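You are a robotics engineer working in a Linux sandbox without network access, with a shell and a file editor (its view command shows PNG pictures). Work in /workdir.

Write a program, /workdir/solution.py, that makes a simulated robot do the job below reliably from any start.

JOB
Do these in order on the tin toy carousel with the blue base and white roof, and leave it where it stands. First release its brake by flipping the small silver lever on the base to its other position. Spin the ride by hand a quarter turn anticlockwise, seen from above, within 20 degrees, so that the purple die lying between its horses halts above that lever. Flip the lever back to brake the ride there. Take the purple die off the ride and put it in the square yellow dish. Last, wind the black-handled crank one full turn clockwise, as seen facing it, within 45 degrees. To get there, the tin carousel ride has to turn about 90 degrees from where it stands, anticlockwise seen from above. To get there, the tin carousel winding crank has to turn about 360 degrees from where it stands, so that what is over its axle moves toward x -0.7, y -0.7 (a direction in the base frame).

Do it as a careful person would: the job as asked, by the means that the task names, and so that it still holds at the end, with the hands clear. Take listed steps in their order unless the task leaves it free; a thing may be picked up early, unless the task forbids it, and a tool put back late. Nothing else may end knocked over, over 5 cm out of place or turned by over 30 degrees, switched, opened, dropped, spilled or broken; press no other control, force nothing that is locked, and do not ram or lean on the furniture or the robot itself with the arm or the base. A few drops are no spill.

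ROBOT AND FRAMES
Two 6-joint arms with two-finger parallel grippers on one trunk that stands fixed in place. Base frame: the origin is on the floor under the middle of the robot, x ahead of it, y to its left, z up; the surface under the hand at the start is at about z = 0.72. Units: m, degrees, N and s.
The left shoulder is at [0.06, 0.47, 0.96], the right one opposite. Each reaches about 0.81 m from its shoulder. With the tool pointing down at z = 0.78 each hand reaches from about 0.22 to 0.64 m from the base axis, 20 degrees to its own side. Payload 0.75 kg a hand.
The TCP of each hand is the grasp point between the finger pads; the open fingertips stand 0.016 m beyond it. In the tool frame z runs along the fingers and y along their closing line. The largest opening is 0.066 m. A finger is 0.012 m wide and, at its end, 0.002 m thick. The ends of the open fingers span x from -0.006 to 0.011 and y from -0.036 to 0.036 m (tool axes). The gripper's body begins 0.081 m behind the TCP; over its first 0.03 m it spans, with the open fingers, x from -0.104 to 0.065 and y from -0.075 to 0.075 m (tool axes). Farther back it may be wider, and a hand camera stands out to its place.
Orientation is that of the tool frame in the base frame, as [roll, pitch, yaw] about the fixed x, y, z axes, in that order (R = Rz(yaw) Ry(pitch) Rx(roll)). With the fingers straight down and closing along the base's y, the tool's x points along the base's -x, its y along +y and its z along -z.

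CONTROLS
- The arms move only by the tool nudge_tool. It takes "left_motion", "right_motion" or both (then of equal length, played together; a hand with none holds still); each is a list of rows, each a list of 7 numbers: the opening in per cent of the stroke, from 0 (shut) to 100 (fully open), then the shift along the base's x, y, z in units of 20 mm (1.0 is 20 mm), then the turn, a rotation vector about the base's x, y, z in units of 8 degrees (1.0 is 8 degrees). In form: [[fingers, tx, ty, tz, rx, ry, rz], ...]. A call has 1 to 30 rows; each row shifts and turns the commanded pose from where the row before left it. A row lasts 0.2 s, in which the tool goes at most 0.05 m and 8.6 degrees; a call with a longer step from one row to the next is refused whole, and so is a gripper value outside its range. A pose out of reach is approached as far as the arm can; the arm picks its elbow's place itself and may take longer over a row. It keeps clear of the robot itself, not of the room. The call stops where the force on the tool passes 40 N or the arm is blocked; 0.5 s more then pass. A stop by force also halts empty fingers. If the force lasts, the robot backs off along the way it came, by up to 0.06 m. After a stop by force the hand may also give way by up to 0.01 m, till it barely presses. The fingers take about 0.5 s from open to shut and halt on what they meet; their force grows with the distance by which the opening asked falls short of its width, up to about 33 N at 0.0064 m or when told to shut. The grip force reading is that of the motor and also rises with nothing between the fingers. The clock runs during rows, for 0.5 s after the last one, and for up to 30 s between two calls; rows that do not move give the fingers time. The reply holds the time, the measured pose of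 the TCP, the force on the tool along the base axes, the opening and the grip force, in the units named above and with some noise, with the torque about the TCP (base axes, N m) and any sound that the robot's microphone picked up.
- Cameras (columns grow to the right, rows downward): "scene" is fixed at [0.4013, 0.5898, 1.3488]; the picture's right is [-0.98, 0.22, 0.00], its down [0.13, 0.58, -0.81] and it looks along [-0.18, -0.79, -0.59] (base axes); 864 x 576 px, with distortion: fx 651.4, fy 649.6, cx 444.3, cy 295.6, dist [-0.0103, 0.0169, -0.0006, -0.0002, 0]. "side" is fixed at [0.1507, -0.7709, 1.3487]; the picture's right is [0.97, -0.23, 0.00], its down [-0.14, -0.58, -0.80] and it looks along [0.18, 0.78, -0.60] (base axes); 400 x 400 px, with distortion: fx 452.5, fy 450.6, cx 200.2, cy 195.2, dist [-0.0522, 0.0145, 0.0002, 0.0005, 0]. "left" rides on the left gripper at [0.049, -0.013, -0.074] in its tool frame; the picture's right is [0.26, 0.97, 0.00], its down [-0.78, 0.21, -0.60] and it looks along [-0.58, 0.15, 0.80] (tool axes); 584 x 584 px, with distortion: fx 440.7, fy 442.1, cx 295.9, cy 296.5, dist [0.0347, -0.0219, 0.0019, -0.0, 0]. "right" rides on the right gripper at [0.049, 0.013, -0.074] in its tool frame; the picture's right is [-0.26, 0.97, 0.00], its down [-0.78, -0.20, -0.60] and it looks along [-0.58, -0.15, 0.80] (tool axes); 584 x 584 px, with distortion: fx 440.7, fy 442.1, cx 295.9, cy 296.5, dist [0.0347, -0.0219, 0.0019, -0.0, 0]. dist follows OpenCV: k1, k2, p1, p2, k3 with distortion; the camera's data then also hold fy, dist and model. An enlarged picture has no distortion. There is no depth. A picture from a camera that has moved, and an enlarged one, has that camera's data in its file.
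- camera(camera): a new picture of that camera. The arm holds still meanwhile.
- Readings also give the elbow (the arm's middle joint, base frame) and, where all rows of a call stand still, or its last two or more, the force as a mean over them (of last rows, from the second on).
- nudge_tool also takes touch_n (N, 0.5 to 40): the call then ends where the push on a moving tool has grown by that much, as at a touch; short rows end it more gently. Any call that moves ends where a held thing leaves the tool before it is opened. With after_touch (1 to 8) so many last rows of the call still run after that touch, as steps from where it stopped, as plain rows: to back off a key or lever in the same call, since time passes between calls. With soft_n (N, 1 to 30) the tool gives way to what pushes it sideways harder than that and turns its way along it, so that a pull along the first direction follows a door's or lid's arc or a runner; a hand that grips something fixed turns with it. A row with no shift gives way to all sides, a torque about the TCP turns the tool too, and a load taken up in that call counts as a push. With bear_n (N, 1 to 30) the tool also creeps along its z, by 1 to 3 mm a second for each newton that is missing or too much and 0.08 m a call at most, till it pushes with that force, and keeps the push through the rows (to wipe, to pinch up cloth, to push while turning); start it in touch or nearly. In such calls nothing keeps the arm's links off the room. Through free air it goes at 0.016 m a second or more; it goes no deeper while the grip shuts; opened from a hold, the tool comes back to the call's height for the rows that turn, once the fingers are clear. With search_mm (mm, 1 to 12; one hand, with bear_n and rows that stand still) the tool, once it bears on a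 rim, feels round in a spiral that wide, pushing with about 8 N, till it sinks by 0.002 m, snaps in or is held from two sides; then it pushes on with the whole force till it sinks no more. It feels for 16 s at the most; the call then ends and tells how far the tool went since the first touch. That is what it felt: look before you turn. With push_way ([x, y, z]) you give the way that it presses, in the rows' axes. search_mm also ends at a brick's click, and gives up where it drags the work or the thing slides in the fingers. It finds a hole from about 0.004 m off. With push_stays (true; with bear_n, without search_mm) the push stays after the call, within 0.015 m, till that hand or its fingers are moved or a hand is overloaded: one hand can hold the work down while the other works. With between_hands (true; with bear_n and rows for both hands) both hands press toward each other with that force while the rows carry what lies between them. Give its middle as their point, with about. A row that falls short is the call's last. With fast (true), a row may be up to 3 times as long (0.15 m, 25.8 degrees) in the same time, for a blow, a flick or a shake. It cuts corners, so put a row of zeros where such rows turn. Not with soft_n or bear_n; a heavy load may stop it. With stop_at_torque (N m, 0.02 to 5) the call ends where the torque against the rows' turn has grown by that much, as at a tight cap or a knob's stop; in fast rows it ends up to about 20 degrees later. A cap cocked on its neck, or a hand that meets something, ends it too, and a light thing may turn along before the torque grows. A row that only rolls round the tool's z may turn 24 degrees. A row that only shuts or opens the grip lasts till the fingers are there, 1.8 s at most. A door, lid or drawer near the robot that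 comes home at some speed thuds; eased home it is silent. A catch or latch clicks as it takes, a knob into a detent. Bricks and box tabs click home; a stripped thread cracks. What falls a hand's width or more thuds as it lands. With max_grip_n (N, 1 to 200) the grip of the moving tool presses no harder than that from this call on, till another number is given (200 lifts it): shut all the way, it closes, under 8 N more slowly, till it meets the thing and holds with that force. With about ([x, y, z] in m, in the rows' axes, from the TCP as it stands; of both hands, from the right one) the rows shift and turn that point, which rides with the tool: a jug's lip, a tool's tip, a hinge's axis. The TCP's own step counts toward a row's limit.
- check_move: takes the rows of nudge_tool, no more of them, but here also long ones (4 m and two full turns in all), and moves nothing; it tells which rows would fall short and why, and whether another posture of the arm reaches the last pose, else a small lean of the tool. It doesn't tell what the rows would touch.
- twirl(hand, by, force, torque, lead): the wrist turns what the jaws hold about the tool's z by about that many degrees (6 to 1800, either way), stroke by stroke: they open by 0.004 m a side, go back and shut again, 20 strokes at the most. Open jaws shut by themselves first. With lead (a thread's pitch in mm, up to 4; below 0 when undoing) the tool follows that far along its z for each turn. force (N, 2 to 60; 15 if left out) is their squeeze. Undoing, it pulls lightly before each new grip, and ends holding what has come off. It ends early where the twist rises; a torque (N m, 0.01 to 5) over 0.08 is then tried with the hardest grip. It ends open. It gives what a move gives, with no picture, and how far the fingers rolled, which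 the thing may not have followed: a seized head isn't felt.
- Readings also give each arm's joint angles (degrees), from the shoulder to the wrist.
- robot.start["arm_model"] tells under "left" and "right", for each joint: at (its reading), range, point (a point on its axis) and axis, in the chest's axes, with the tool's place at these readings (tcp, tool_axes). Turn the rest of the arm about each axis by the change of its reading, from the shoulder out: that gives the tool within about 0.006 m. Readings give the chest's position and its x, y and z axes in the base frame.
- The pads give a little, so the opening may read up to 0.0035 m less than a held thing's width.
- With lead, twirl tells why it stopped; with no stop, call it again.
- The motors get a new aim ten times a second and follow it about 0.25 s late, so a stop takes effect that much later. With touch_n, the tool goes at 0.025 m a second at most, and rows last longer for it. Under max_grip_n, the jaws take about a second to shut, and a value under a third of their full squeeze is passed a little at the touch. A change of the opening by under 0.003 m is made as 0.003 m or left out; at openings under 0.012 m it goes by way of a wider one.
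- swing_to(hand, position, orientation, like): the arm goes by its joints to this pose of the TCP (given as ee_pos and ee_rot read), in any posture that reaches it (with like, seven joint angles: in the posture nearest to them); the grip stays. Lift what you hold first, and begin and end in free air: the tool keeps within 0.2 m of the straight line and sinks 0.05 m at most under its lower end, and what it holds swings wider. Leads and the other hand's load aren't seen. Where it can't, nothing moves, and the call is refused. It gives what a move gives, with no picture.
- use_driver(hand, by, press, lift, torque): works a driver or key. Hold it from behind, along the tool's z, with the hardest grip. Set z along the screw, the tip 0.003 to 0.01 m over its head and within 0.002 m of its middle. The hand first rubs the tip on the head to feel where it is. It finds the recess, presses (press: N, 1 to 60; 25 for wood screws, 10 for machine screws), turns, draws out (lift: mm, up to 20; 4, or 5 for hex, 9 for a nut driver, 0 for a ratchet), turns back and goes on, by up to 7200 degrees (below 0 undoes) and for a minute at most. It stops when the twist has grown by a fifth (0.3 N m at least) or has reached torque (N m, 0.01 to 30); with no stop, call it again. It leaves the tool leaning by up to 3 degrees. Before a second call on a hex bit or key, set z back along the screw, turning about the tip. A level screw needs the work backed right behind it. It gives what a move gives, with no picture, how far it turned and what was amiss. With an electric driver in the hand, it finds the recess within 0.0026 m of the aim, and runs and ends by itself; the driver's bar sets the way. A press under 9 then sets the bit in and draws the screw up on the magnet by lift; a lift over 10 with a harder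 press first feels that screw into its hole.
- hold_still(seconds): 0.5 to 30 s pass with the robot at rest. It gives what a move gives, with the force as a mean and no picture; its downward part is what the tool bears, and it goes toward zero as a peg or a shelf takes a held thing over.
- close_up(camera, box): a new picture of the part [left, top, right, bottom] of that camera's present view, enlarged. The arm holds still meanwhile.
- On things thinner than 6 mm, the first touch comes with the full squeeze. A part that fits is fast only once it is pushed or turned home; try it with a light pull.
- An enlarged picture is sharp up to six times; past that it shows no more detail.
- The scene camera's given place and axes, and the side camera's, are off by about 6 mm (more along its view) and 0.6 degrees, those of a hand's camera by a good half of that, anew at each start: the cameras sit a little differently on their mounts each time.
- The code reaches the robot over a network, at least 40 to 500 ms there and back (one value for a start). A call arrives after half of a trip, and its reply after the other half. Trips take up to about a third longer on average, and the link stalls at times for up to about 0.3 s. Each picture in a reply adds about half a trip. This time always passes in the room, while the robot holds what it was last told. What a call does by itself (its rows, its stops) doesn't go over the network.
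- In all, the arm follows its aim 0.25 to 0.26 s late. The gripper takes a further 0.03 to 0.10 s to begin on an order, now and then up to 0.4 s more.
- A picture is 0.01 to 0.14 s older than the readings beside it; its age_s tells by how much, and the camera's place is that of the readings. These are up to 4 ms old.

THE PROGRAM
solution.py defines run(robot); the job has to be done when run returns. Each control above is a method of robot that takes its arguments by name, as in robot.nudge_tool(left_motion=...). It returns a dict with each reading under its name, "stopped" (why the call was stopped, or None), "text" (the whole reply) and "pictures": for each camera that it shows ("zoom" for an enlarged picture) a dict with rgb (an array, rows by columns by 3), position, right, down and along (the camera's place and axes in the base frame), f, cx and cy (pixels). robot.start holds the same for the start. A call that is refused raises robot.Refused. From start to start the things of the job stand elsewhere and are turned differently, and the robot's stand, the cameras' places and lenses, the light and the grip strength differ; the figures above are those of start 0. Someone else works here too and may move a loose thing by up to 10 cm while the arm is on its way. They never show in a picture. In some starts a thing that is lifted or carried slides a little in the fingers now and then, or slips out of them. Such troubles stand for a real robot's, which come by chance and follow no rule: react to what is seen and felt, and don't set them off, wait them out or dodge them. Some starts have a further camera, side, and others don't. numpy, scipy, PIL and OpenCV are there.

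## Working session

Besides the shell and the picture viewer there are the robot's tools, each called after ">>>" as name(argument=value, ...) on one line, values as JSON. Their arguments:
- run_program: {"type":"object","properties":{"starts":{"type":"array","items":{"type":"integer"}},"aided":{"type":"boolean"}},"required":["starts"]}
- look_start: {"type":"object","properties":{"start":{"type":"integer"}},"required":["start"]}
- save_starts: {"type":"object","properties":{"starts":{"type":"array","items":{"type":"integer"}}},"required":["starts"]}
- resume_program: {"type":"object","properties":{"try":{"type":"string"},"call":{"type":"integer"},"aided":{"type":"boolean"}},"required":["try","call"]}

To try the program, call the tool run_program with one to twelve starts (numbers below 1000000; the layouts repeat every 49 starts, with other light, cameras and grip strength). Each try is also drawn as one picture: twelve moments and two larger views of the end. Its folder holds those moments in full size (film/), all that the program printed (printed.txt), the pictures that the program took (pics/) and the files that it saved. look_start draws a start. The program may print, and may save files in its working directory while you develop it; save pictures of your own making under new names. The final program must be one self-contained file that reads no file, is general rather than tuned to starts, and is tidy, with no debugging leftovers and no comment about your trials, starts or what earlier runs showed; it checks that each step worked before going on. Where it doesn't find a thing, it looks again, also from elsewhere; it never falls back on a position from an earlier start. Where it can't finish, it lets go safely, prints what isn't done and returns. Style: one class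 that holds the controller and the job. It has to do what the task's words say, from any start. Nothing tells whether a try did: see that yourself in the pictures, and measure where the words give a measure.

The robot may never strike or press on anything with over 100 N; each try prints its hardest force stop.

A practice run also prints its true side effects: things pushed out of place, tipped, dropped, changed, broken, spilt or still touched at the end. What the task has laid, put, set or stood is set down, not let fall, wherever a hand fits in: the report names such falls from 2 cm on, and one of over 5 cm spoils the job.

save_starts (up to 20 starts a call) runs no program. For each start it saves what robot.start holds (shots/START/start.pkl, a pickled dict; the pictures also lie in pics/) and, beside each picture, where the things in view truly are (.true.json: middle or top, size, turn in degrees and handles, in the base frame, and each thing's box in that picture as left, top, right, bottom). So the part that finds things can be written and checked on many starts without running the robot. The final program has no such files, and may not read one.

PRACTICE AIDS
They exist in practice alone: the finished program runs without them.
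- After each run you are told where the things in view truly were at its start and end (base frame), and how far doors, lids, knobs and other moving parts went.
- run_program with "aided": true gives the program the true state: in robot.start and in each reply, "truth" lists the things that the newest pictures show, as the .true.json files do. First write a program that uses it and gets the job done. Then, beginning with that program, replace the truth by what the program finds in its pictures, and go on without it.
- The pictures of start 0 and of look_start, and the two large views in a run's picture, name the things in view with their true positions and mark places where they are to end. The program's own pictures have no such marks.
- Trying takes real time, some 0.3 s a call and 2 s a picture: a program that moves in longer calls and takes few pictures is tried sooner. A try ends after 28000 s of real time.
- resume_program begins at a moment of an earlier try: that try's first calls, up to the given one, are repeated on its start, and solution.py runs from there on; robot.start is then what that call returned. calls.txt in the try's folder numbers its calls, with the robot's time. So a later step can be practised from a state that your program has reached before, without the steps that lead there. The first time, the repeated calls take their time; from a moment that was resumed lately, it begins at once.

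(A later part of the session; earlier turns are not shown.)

View /workdir/dev/o.png

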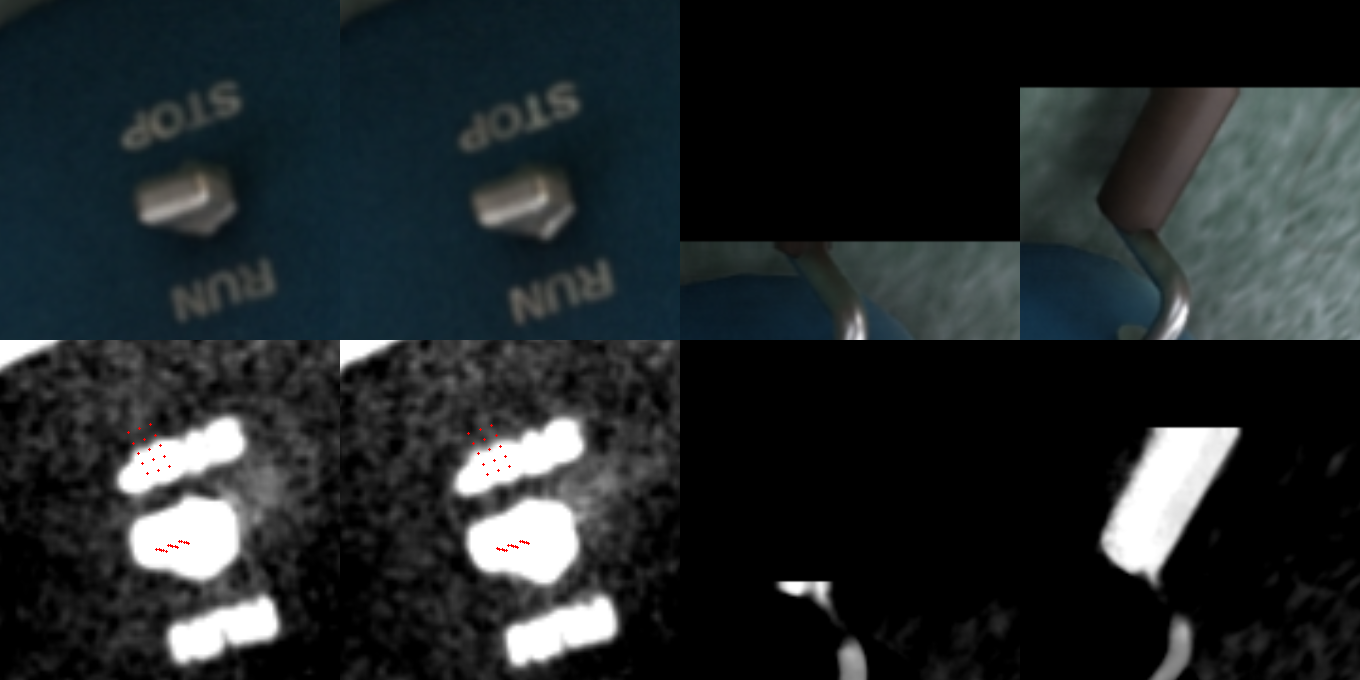

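```bash
cd /workdir/src; wc -l *.py; cat mkfinal.sh; cat d_ctrl.py
```

```text
   153 a_geometry.py
   203 b_vision.py
   159 c_kin.py
   501 d_ctrl.py
     1 e0.py
     2 e1.py
    24 e10.py
    45 e11.py
    33 e12.py
    24 e13.py
     3 e2.py
    27 e20.py
    41 e21.py
    49 e22.py
    22 e4.py
    17 e5.py
    21 e6.py
    26 e7.py
    12 e8.py
    33 e9.py
   509 f_job.py
   103 x_debug.py
  2008 total
#!/bin/bash
cd /workdir/src; (cat a_geometry.py b_vision.py c_kin.py d_ctrl.py f_job.py | grep -v '# DEV$'; printf '\n\ndef run(robot):\n    CarouselJob(robot).run()\n') > ../solution.py; python -m py_compile ../solution.py; awk 'length>120{print FILENAME": "FNR": "length}' ../solution.py; wc -l ../solution.py
class Unfinished(Exception):
    """A try at a step has failed."""


class CarouselJob:
    """The controller of both arms and the job. Poses are in the carousel's frame unless said otherwise."""

    PARK = np.radians([10, -25, 105, 0, 100, 10])
    LEADS = np.radians([[-0.1, -1.8, -0.9, -0.2, -0.1, -0.2], [0.1, 0.0, 0.0, 0.2, 0.1, 0.2]])
    LEARNING = np.array([0.3, 0.9, 0.7, 0.15, 0.25, 0.15])
    STIFFNESS = np.array([150, 150, 150, 90, 90, 90])
    YAW, RIDE, CRANK = 3, 4, 5

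    def __init__(self, robot):
        self.robot = robot
        self.arms = {hand: make_arm(robot.start, hand) for hand in HANDS}
        self.left, self.right = self.arms.values()
        self.fixed_cameras = [name for name in ("scene", "side") if name in robot.start["pictures"]]
        self.read(robot.start)
        # The estimate: the carousel's x, y, z and yaw, the angles of its ride and its crank,
        # then for each arm six joint offsets and the seat of its camera.
        self.state = np.zeros(30)
        arm_spread = np.r_[np.radians([1.2, 1, 1, 3, 2, 3.5]), [0.004] * 3, [0.006] * 3]
        self.covariance = np.diag(np.r_[0, 0, 0.003, 0, 3, 3, arm_spread, arm_spread] ** 2)
        self.lever, self.die, self.dish, self.table = -LEVER_SWING, None, None, None
        self.braked, self.ride_goal, self.crank_goal, self.crank_push = None, None, None, 0.0
        self.located, self.setbacks, self.random = False, 0, np.random.default_rng(0)
        for index, arm in enumerate(self.arms.values()):
            arm.offsets, arm.seat = slice(6 + 12 * index, 12 + 12 * index), slice(12 + 12 * index, 18 + 12 * index)
            arm.home, arm.command, arm.opening, arm.leads = arm.joints, arm.joints, arm.width, self.LEADS.copy()
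            arm.other, arm.way_out, arm.parked, arm.calibrated = self.arms[HANDS[1 - index]], [], False, False
            arm.view = make_view(robot.start["pictures"][arm.hand])
            self.seat_camera(arm)

    @property
    def ride(self):
        return self.state[self.RIDE]

    @property
    def crank(self):
        return self.state[self.CRANK]

    def toy(self, state=None):
        """The carousel's frame in the base frame."""
        x, y, z, yaw = (self.state if state is None else state)[:4]
        return frame((x, y, TABLE_Z + z)) @ turn(Z, yaw)

    def solids(self):
        return carousel(self.lever, self.ride, self.crank)

    def doubt(self, shift=0.0, yaw=0.0, ride=0.0, crank=0.0):
        """Widens the estimate's spread, after something may have moved."""
        self.covariance[:6, :6] += np.diag(np.array([shift, shift, 0, yaw, ride, crank]) ** 2)

    # ------------------------------------------------------------ moving

    def read(self, reply):
        self.reply = reply
        for hand, arm in self.arms.items():
            arm.joints = np.radians(reply[f"{hand}_joint angles"])[JOINTS]
            axes = Rotation.from_euler("xyz", reply[f"{hand}_ee_rot"], degrees=True).as_matrix()
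            self.refine_joints(arm, frame(reply[f"{hand}_ee_pos"], axes), 0.005)
            arm.width = reply[f"{hand}_gripper_width"]

    @staticmethod
    def refine_joints(arm, reading, limit):
        """The tool's pose is read more finely than the joints are."""
        arm.reading, finer = reading, solve(arm, reading, arm.joints)
        if finer is not None and np.abs(finer - arm.joints).max() < limit:
            arm.joints = finer

    def true_joints(self, arm):
        return arm.joints + self.state[arm.offsets]

    def tool(self, arm):
        """Where the tool truly is."""
        return inverse(self.toy()) @ forward(arm, self.true_joints(arm))

    def send(self, arm, commands, pause=2, **options):
        """Plays a list of motor commands, split into rows that the robot takes. Tells whether all of them ran."""
        rows = []
        for command in commands:
            start, poses = arm.command, [forward(arm, arm.command)]
            size = step_between(poses[0], forward(arm, command))
            count = int(max(np.linalg.norm(size[:3]) / 0.04, np.linalg.norm(size[3:]) / 0.13)) + 1
            poses += [forward(arm, start + (command - start) * k / count) for k in range(1, count + 1)]
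            rows += [step_between(a, b) / np.repeat([0.02, np.radians(8)], 3) for a, b in zip(poses, poses[1:])]
            arm.command = command
        percent = float(np.clip(100 * arm.opening / STROKE, 0, 100))
        rows = [[percent, *row.tolist()] for row in rows + [np.zeros(6)] * pause]
        for first in range(0, len(rows), 30):
            self.read(self.robot.nudge_tool(**{f"{arm.hand}_motion": rows[first:first + 30]}, **options))
            if self.reply["stopped"]:
                arm.command, arm.other.command = arm.joints, arm.other.joints
                return False
        return True

    def grip(self, arm, opening, force=200):
        arm.opening = opening
        self.send(arm, [], pause=5, max_grip_n=force)

    def follow(self, arm, poses, pushes=None):
        """Goes through the poses, pushing with the given forces. Tells whether it got through.

        Each motor is led by as much as friction and weight hold it back; free moves refine these leads.
        """
        path = track(arm, [self.toy() @ pose for pose in poses], self.true_joints(arm))
        if path is None:
            raise Unfinished(f"the {arm.hand} arm can't reach")
        commands, here, lead, way = [], arm.joints, np.clip(arm.command - arm.joints, *arm.leads), np.zeros(6)
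        for index, joints in enumerate(path):
            step = joints - self.state[arm.offsets] - here
            moving = np.abs(step) > 0.001
            here, way = here + moving * step, np.where(moving, np.sign(step), way)
            lead = np.where(moving, np.where(way > 0, arm.leads[1], arm.leads[0]), lead)
            commands.append(here + lead)
            if pushes is not None:
                tool, points, axes = chain(arm, joints)
                torques = np.cross(axes, tool[:3, 3] - points) @ self.toy()[:3, :3] @ pushes[index]
                commands[-1] += torques / self.STIFFNESS
        done = self.send(arm, commands)
        if done and pushes is None:
            change = self.LEARNING * np.clip(here - arm.joints, -0.03, 0.03)
            arm.leads += change * np.array([way < 0, way > 0]) + 0.4 * change * np.array([way > 0, way < 0])
            arm.leads = np.sort(np.clip(arm.leads, self.LEADS - 0.03, self.LEADS + 0.03), axis=0)
        return done

    def glide(self, arm, pose, tolerance=0.002, spacing=0.01, corrections=3, shortfall=0.004):
        """Moves the tool along a straight line and corrects what is left of the way."""
        for poses in [straight(self.tool(arm), pose, spacing)] + [[pose]] * corrections:
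            if not self.follow(arm, poses):
                raise Unfinished(f"the {arm.hand} hand was stopped")
            error = step_between(self.tool(arm), pose)
            distance = np.linalg.norm(error[:3])
            if distance < tolerance and np.linalg.norm(error[3:]) < 0.01 + 5 * tolerance:
                return
        if distance > tolerance + shortfall:
            raise Unfinished(f"the {arm.hand} hand is held back")

    def swing(self, arm, joints, longest=1.2):
        """Goes by the joints to true joint positions; in shorter swings where the robot refuses a long one."""
        start = self.true_joints(arm)
        lead = np.where(joints > start, arm.leads[1], arm.leads[0])
        arm.parked = False
        for stop in np.linspace(start, joints, int(np.abs(joints - start).max() / longest) + 2)[1:]:
            command = stop - self.state[arm.offsets] + lead
            pose = forward(arm, command)
            try:
                self.read(self.robot.swing_to(
                    hand=arm.hand, position=pose[:3, 3].tolist(), like=np.insert(np.degrees(command), 2, 0).tolist(),
                    orientation=Rotation.from_matrix(pose[:3, :3]).as_euler("xyz", degrees=True).tolist()))
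            except self.robot.Refused:
                if longest < 0.3:
                    raise
                self.swing(arm, stop, longest / 2.5)
                continue
            if self.reply["stopped"] or np.abs(command - arm.joints)[:3].max() > 0.12:
                arm.command, arm.other.command = arm.joints, arm.other.joints
                raise Unfinished(f"the {arm.hand} arm was stopped on its way")
            arm.command = command

    # ------------------------------------------------------------ planning

    def surroundings(self, arm, touched=None):
        """A function that gives the distances of points from all that this arm must keep clear of."""
        toy, other = self.toy(), arm.other
        controls = [(lever_frame(self.lever), LEVER), (crank_frame(self.crank), CRANK)]
        hand = cKDTree(apply(self.tool(other), np.r_[HAND_BODY, finger_points(other.opening)]))
        links = cKDTree(apply(inverse(toy), link_points(other, self.true_joints(other))))

        def distances(points):
            return np.min([points[:, 2], box_distance(apply(toy, points), *ROBOT_STAND),
                           box_distance(points, *FAR_SIDE), body_distance(points), horse_distance(points, self.ride),
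                           *(shape_distance(points, pose, shape) for pose, shape in controls if shape is not touched),
                           self.dish_distance(points), hand.query(points, distance_upper_bound=0.1)[0] - 0.025,
                           links.query(points, distance_upper_bound=0.15)[0] - 0.06], 0)

        return distances

    def dish_distance(self, points):
        """Distances from the wall of the dish, once that has been found."""
        if self.dish is None:
            return np.ones(len(points))
        local = apply(inverse(self.dish), points)
        section = np.c_[np.abs(local[:, :2]).max(1), local[:, 2]]
        return box_distance(section, (DISH_SIDE / 2 - 0.006, -1), (DISH_SIDE / 2, DISH_HEIGHT))

    @staticmethod
    def hand_room(distances, poses, opening):
        """The least distances of the hand's body and of its fingers from the surroundings."""
        return [distances(np.concatenate([apply(pose, points) for pose in poses])).min()
                for points in (HAND_BODY, finger_points(opening))]

    def link_room(self, arm, distances, joints):
        return distances(apply(inverse(self.toy()), link_points(arm, joints))).min() - LINK_R

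    def travel(self, arm, goal):
        """Swings to true joint positions, by way of up to two others where the direct way isn't clear."""
        start, distances = self.true_joints(arm), self.surroundings(arm)

        def room(joints):
            pose = inverse(self.toy()) @ forward(arm, joints)
            return min(self.link_room(arm, distances, joints), *self.hand_room(distances, [pose], arm.opening))

        def clear(first, second, wanted):
            """Near a tight start or goal, less room has to do."""
            for joints in np.linspace(first, second, int(np.abs(second - first).max() / 0.08) + 3)[1:-1]:
                eased = [gap - 0.003 + wanted * np.abs(joints - end).max() for end, gap in ends]
                if room(joints) < min(wanted, *eased):
                    return False
            return True

        def detour(share, size):
            joints = start + (goal - start) * share
            tool, points, axes = chain(arm, joints)
            outward = polar(1, azimuth_of((tool - self.toy())[:3, 3]))
            sizes = self.random.uniform(0, size, 3) * np.r_[1, self.random.integers(0, 2, 2)]
            shift = sizes @ [Z, -tool[:3, 2], outward] + self.random.normal(0, size / 10, 3)
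            slopes = np.cross(axes[:3], tool[:3, 3] - points[:3]).T
            return joints + np.r_[np.linalg.lstsq(slopes, shift, rcond=None)[0].clip(-0.8, 0.8), 0, 0, 0]

        ends = [(joints, room(joints)) for joints in (start, goal)]
        routes = [(), (0.5,), (0,), (1,), (0.1, 0.9), (0, 1)] * 60
        for attempt, shares in enumerate(routes):
            stops = [detour(share, min(0.25, 0.06 + 0.004 * attempt)) for share in shares] + [goal]
            inside = all((arm.limits[:, 0] < stop).all() and (stop < arm.limits[:, 1]).all() for stop in stops)
            wanted = np.interp(attempt, (30, 300), (0.04, 0.015))
            if inside and all(clear(first, second, wanted) for first, second in zip([start] + stops, stops)):
                for stop in stops:
                    self.swing(arm, stop)
                return
        raise Unfinished(f"there is no clear way for the {arm.hand} arm")

    def choose(self, arm, plans):
        """The best of some plans that the arm can carry out, with the joints at its first pose, or None.

        A plan has a list of tool poses and a merit, in metres of clearance. Stretched or straight joints
        and long swings count against it; after setbacks chance has a say, so that other plans get tried.
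        """
        best, distances = None, self.surroundings(arm)
        for plan in plans:
            plan.merit += self.random.normal(0, 0.0004 * self.setbacks)
        for plan in sorted(plans, key=lambda plan: -plan.merit):
            if best and plan.merit < best.score + 0.002:
                break
            poses = [self.toy() @ pose for ends in zip(plan.poses, plan.poses[1:]) for pose in straight(*ends, 0.025)]
            for joints in postures(arm, self.toy() @ plan.poses[0]):
                path = track(arm, poses, joints)
                if path is None:
                    continue
                path = np.array([joints] + path)
                slack = np.min([path - arm.limits[:, 0], arm.limits[:, 1] - path])
                score = plan.merit - (0.04 * max(0, 0.45 - np.abs(path[:, 4]).min()) + 0.04 * max(0, 0.25 - slack)
                                      + 0.02 * max(0, 0.9 - path[:, 2].min())
                                      + 0.0004 * np.abs(joints - self.true_joints(arm)).sum())
                if ((not best or score > best.score)
                        and min(self.link_room(arm, distances, joints) for joints in path[::2]) > 0.01):
                    best = SimpleNamespace(**vars(plan), score=score, joints=joints)
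        return best

    def can_follow(self, arm, poses):
        """Tells whether the arm can go through the poses from where it is, with room to spare."""
        path = track(arm, [self.toy() @ pose for pose in poses], self.true_joints(arm))
        if path is None or np.min([path - arm.limits[:, 0], arm.limits[:, 1] - path]) < 0.1:
            return False
        distances = self.surroundings(arm)
        wanted = np.minimum(0.015, np.array(self.hand_room(distances, [self.tool(arm)], arm.width)) - 0.003)
        return (np.abs(path)[:, [2, 4]].min() > 0.35 and (self.hand_room(distances, poses, arm.width) > wanted).all()
                and min(self.link_room(arm, distances, joints) for joints in path[::2]) > 0.01)

    def begin(self, arm, plan):
        """Takes the hand to a plan's first pose."""
        if plan is None:
            raise Unfinished(f"the {arm.hand} hand finds no way to its work")
        if plan.opening != arm.opening:
            self.grip(arm, plan.opening)
        self.travel(arm, plan.joints)

    def back_out(self, arm):
        """Leaves a tight place by the way that was noted on going in."""
        while arm.way_out:
            try:
                self.follow(arm, straight(self.tool(arm), arm.way_out.pop(0), 0.012))
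            except Unfinished:
                continue

    def park(self, arm):
        self.back_out(arm)
        if not arm.parked:
            (self.travel if self.located else self.swing)(arm, self.PARK)
            arm.parked = True

    def face(self, arm, target, distance, azimuths, elevations, marks=None):
        """Points the hand's camera at the target, with the marks in sight if it can. Tells whether it got there."""
        aim = frame(arm.mount[:3, 3], Rotation.align_vectors([arm.mount[:3, :3] @ (0, -0.22, 1)], [Z])[0].as_matrix())
        marks, distances, plans = [target] if marks is None else marks, self.surroundings(arm), []
        for azimuth, elevation, roll in grid(azimuths, elevations, range(0, 360, 45)):
            pose = tool_pose(target, azimuth + 180, elevation, roll) @ frame(-distance * Z) @ inverse(aim)
            room = min(self.hand_room(distances, [pose], arm.opening))
            view = SimpleNamespace(pose=pose @ arm.mount, covers=self.covers(arm, 0.006), focal=1.25 * arm.view.focal,
                                   centre=arm.view.centre, size=arm.view.size)
            if room > 0.025:
                merit = (0.2 * min(room, 0.05) + 0.1 * in_sight(view, marks).mean()
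                         + self.random.normal(0, 0.003 * self.setbacks))
                plans.append(SimpleNamespace(poses=[pose], merit=merit))
        plan = self.choose(arm, plans)
        if plan:
            self.travel(arm, plan.joints)
        return plan is not None

    # ------------------------------------------------------------ seeing

    def mount(self, arm, state):
        return displaced(arm.mount, state[arm.seat])

    def covers(self, arm, margin):
        """The fingers in the frame of the hand's camera."""
        return placed(inverse(self.mount(arm, self.state)), fingers(arm.width, margin))

    def camera_pose(self, arm, state):
        return inverse(self.toy(state)) @ forward(arm, arm.joints + state[arm.offsets]) @ self.mount(arm, state)

    def seat_camera(self, arm):
        """Finds from the fingers' outlines where the camera sits on the hand."""
        arm.mount = inverse(arm.reading) @ arm.view.pose

        def build(seat):
            return placed(inverse(frame(seat) @ arm.mount), fingers(arm.width))

        span = np.linspace(-0.009, 0.009, 13)
        seats = grid(span, span, span[::2])
        guess = seats[np.argmax(shift_scores(arm.view, build(np.zeros(3)), -seats @ arm.mount[:3, :3], 5))]
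        result = fit(arm.view, build, guess, np.zeros(3), 0.004 ** 2 * np.eye(3), (12, 8, 5))
        if result.match > 0.4:
            index = np.arange(3) + arm.seat.start
            self.state[index] = result.values
            self.covariance[index, index] = 0.0007 ** 2

    def take_view(self, camera):
        view = make_view(self.robot.camera(camera=camera)["pictures"][camera])
        if camera in self.arms:
            arm = self.arms[camera]
            self.refine_joints(arm, view.pose @ inverse(arm.mount), 0.02)
            view.pose, view.covers = self.camera_pose(arm, self.state), self.covers(arm, 0.002)
        else:
            view.pose = inverse(self.toy()) @ view.pose
        view.camera = camera
        return view

    def close_up(self, view, point, radius):
        """An enlarged picture of what lies around a point in the view that was taken last."""
        point = apply(inverse(view.pose), point)
        half = np.clip(radius * view.focal[0] / point[2], view.size[0] / 12, view.size[1] / 3)
        middle = np.clip(project(view, point), half, view.size - 1 - half)
        reply = self.robot.close_up(camera=view.camera, box=np.r_[middle - half, middle + half].astype(int).tolist())
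        zoom = make_view(reply["pictures"]["zoom"])
        zoom.pose = view.pose @ inverse(view.given_pose) @ zoom.given_pose
        zoom.covers = placed(inverse(zoom.pose) @ view.pose, view.covers)
        return zoom

    def sight(self, arm, state):
        """The camera's pose, and how that pose and the angles of ride and crank change with the estimate."""
        pose = self.camera_pose(arm, state)
        slopes = np.array([step_between(pose, self.camera_pose(arm, state + step)) / 1e-5
                           for step in 1e-5 * np.eye(len(state))]).T
        return pose, np.r_[slopes, np.eye(len(state))[[self.RIDE, self.CRANK]]]

    def look(self, arm, strict=True):
        """Fits the carousel to a new picture of the hand's camera and refines the estimate with it."""
        view = self.take_view(arm.hand)
        self.doubt(0.0005, 0.15, 0.1, 0.1)
        self.covariance[arm.offsets, arm.offsets] += 0.002 ** 2 * np.eye(6)
        noise = np.diag(np.repeat([0.0004, 0.0015, 0.7], [3, 3, 2]) ** 2)
        pose, slopes = self.sight(arm, self.state)
        spread = 2 * slopes @ self.covariance @ slopes.T + 9 * noise

        def build(values):
            solids = carousel(self.lever, self.ride + values[6], self.crank + values[7])
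            return placed(inverse(displaced(pose, values)), solids)

        span = np.linspace(-1, 1, 13) * min(0.045, 2 * np.sqrt(np.diag(spread)[:3].max()))
        shifts = grid(span, span, span[::2])
        shift = shifts[np.argmax(shift_scores(view, build(np.zeros(8)), shifts, 6))]
        result = fit(view, build, np.r_[-pose[:3, :3] @ shift, np.zeros(5)], np.zeros(8), spread, (30, 20, 12, 8, 5))
        view.result = result  # DEV
        if result.points < 30 or (result.match < 0.42 and not strict):
            return view
        if result.match < 0.42:
            self.located = False
            raise Unfinished("the carousel isn't where it was")
        seen = displaced(pose, result.values)
        error = np.linalg.inv(result.information + np.diag([1.0] * 6 + [1e-4] * 2)) + noise
        state = self.state
        for _ in range(3):
            pose, slopes = self.sight(arm, state)
            gain = self.covariance @ slopes.T @ np.linalg.inv(slopes @ self.covariance @ slopes.T + error)
            miss = np.r_[step_between(pose, seen), result.values[6:]]
            miss[:6] += slopes[:6] @ (state - self.state)
            state = self.state + gain @ miss
        self.state, self.covariance = state, self.covariance - gain @ slopes @ self.covariance
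        view.pose = self.camera_pose(arm, state)
        return view

    def search(self, view):
        """Looks for the carousel all over a picture and takes its place from there. Tells whether it is found."""
        to_camera = inverse(self.toy() @ view.pose)
        span = np.linspace(-0.1, 0.1, 21)
        shifts, fits = grid(span, span, [0], [0]), []

        def build(values):
            return placed(to_camera @ self.toy(values), self.solids())

        def refit(guess, reaches):
            return fit(view, build, guess, guess, np.diag(np.array([0.03, 0.03, 0.005, 3]) ** 2), reaches)

        for middle in grid((0.42, 0.62), (-0.2, 0, 0.2), [0], [self.state[self.YAW]]):
            scores = shift_scores(view, build(middle), shifts[:, :3] @ to_camera[:3, :3].T, 6)
            fits.append((scores.max(), middle + shifts[np.argmax(scores)]))
        best = max((refit(guess, (16, 10, 6)) for _, guess in sorted(fits, key=lambda pair: -pair[0])[:3]),
                   key=lambda result: result.hits * result.match)
        turns = np.arange(-40, 41, 4)
        scores = scan(view, lambda yaw: placed(view.pose, build(best.values + (0, 0, 0, yaw))), turns)
        best = refit(best.values + (0, 0, 0, turns[np.argmax(scores - 0.0005 * np.abs(turns))]), (6, 4))
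        view.result = best  # DEV
        if best.match < 0.5 or best.hits < 60:
            return False
        self.state[[0, 1, self.YAW]] = best.values[[0, 1, 3]]
        self.doubt(0.012, 3)
        return True

    def locate(self):
        """Finds the carousel with a fixed camera, or else with a hand's camera from high above."""
        for arm in self.arms.values():
            self.park(arm)
        for camera in self.fixed_cameras + list(HANDS):
            if camera in self.arms:
                self.swing(self.arms[camera], self.arms[camera].home)
            found = self.search(self.take_view(camera))
            if camera in self.arms:
                self.park(self.arms[camera])
            if found:
                self.located, self.left.calibrated, self.right.calibrated = True, False, False
                return
        raise Unfinished("the carousel isn't to be seen")

    def survey(self, arm):
        """Looks at the whole carousel from the front. The left hand reads off its crank, the right its lever."""
        self.back_out(arm)
        if not self.located:
            self.locate()
        self.park(arm.other)
        if not self.holds_die(arm) and arm.opening < STROKE:
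            self.grip(arm, STROKE)
        marks = [polar(0.155, 180, 0.03), polar(0.155, 180, 0.07), polar(0.195, CRANK_AZIMUTH, 0.01)] * 3
        marks += [polar(0.1, *place) for place in grid((120, 180, 240), (0.11, 0.17))] + [polar(0.12, 180, 0.25)]
        azimuths = (150, 165, 180) if arm is self.left else (175, 190, 205)
        if not self.face(arm, polar(0.08, 165, 0.09), 0.34, azimuths, (20, 30), marks):
            raise Unfinished(f"the {arm.hand} hand gets no view of the carousel")
        view = self.look(arm)
        self.read_ride(view)
        (self.read_crank if arm is self.left else self.read_lever)(view)
        arm.calibrated = True
        return self.look(arm)

    def read_lever(self, view):
        """Seen from above, only the lowered lever hides the blue of the base at the place of the lowered end."""
        end = grid(np.linspace(-0.025, -0.017, 5), (-0.002, 0, 0.002), [0])
        samples = [colour_at(view, "not blue", apply(lever_frame(angle), end)) for angle in (-LEVER_SWING, LEVER_SWING)]
        lowered, raised = (shares.sum() / len(end) for shares in samples)
        view.lever_scores = lowered, raised  # DEV
        if len(samples[0]) < len(end) or not (lowered > 0.8 or lowered < 0.6 < raised):
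            raise Unfinished("the lever isn't to be seen")
        self.lever = -LEVER_SWING if lowered > 0.8 else LEVER_SWING

    def read_crank(self, view):
        angles = self.crank + np.arange(-180, 180, 6)
        scores = scan(view, lambda angle: placed(crank_frame(angle), CRANK) + unlit(BASE), angles)
        view.crank_scores = scores  # DEV
        if scores.max() < 0.3:
            raise Unfinished("the crank isn't to be seen")
        self.reset_angle(self.CRANK, angles[np.argmax(scores)], 9)

    def read_ride(self, view):
        """The outlines tell the ride's angle up to quarter turns; the horses' colours tell the rest."""
        angles = self.ride + np.arange(-45, 45, 3)
        scores = scan(view, lambda angle: placed(turn(Z, angle), RIDE) + unlit(BASE), angles)
        view.ride_scores = scores  # DEV
        angles = angles[np.argmax(scores)] + np.array([0, 90, -90, 180])
        flank, votes = grid([HORSE_R], np.linspace(-0.012, 0.012, 5), (0.152, 0.158)), np.array([4.0, 0, 0, 0])
        for index, angle in enumerate(angles):
            for azimuth, colour in HORSE_COLOURS:
                if abs(wrapped(angle + azimuth - azimuth_of(view.pose[:3, 3]))) < 85:
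                    votes[index] += (colour_at(view, colour, apply(turn(Z, angle + azimuth), flank)) - 0.3).sum()
        view.quarter_scores = votes  # DEV
        self.reset_angle(self.RIDE, angles[np.argmax(votes)], 4.5)

    def reset_angle(self, index, angle, slack):
        if abs(angle - self.state[index]) > slack:
            self.state[index] = angle
            self.covariance[index, index] += (1.5 * slack) ** 2
```

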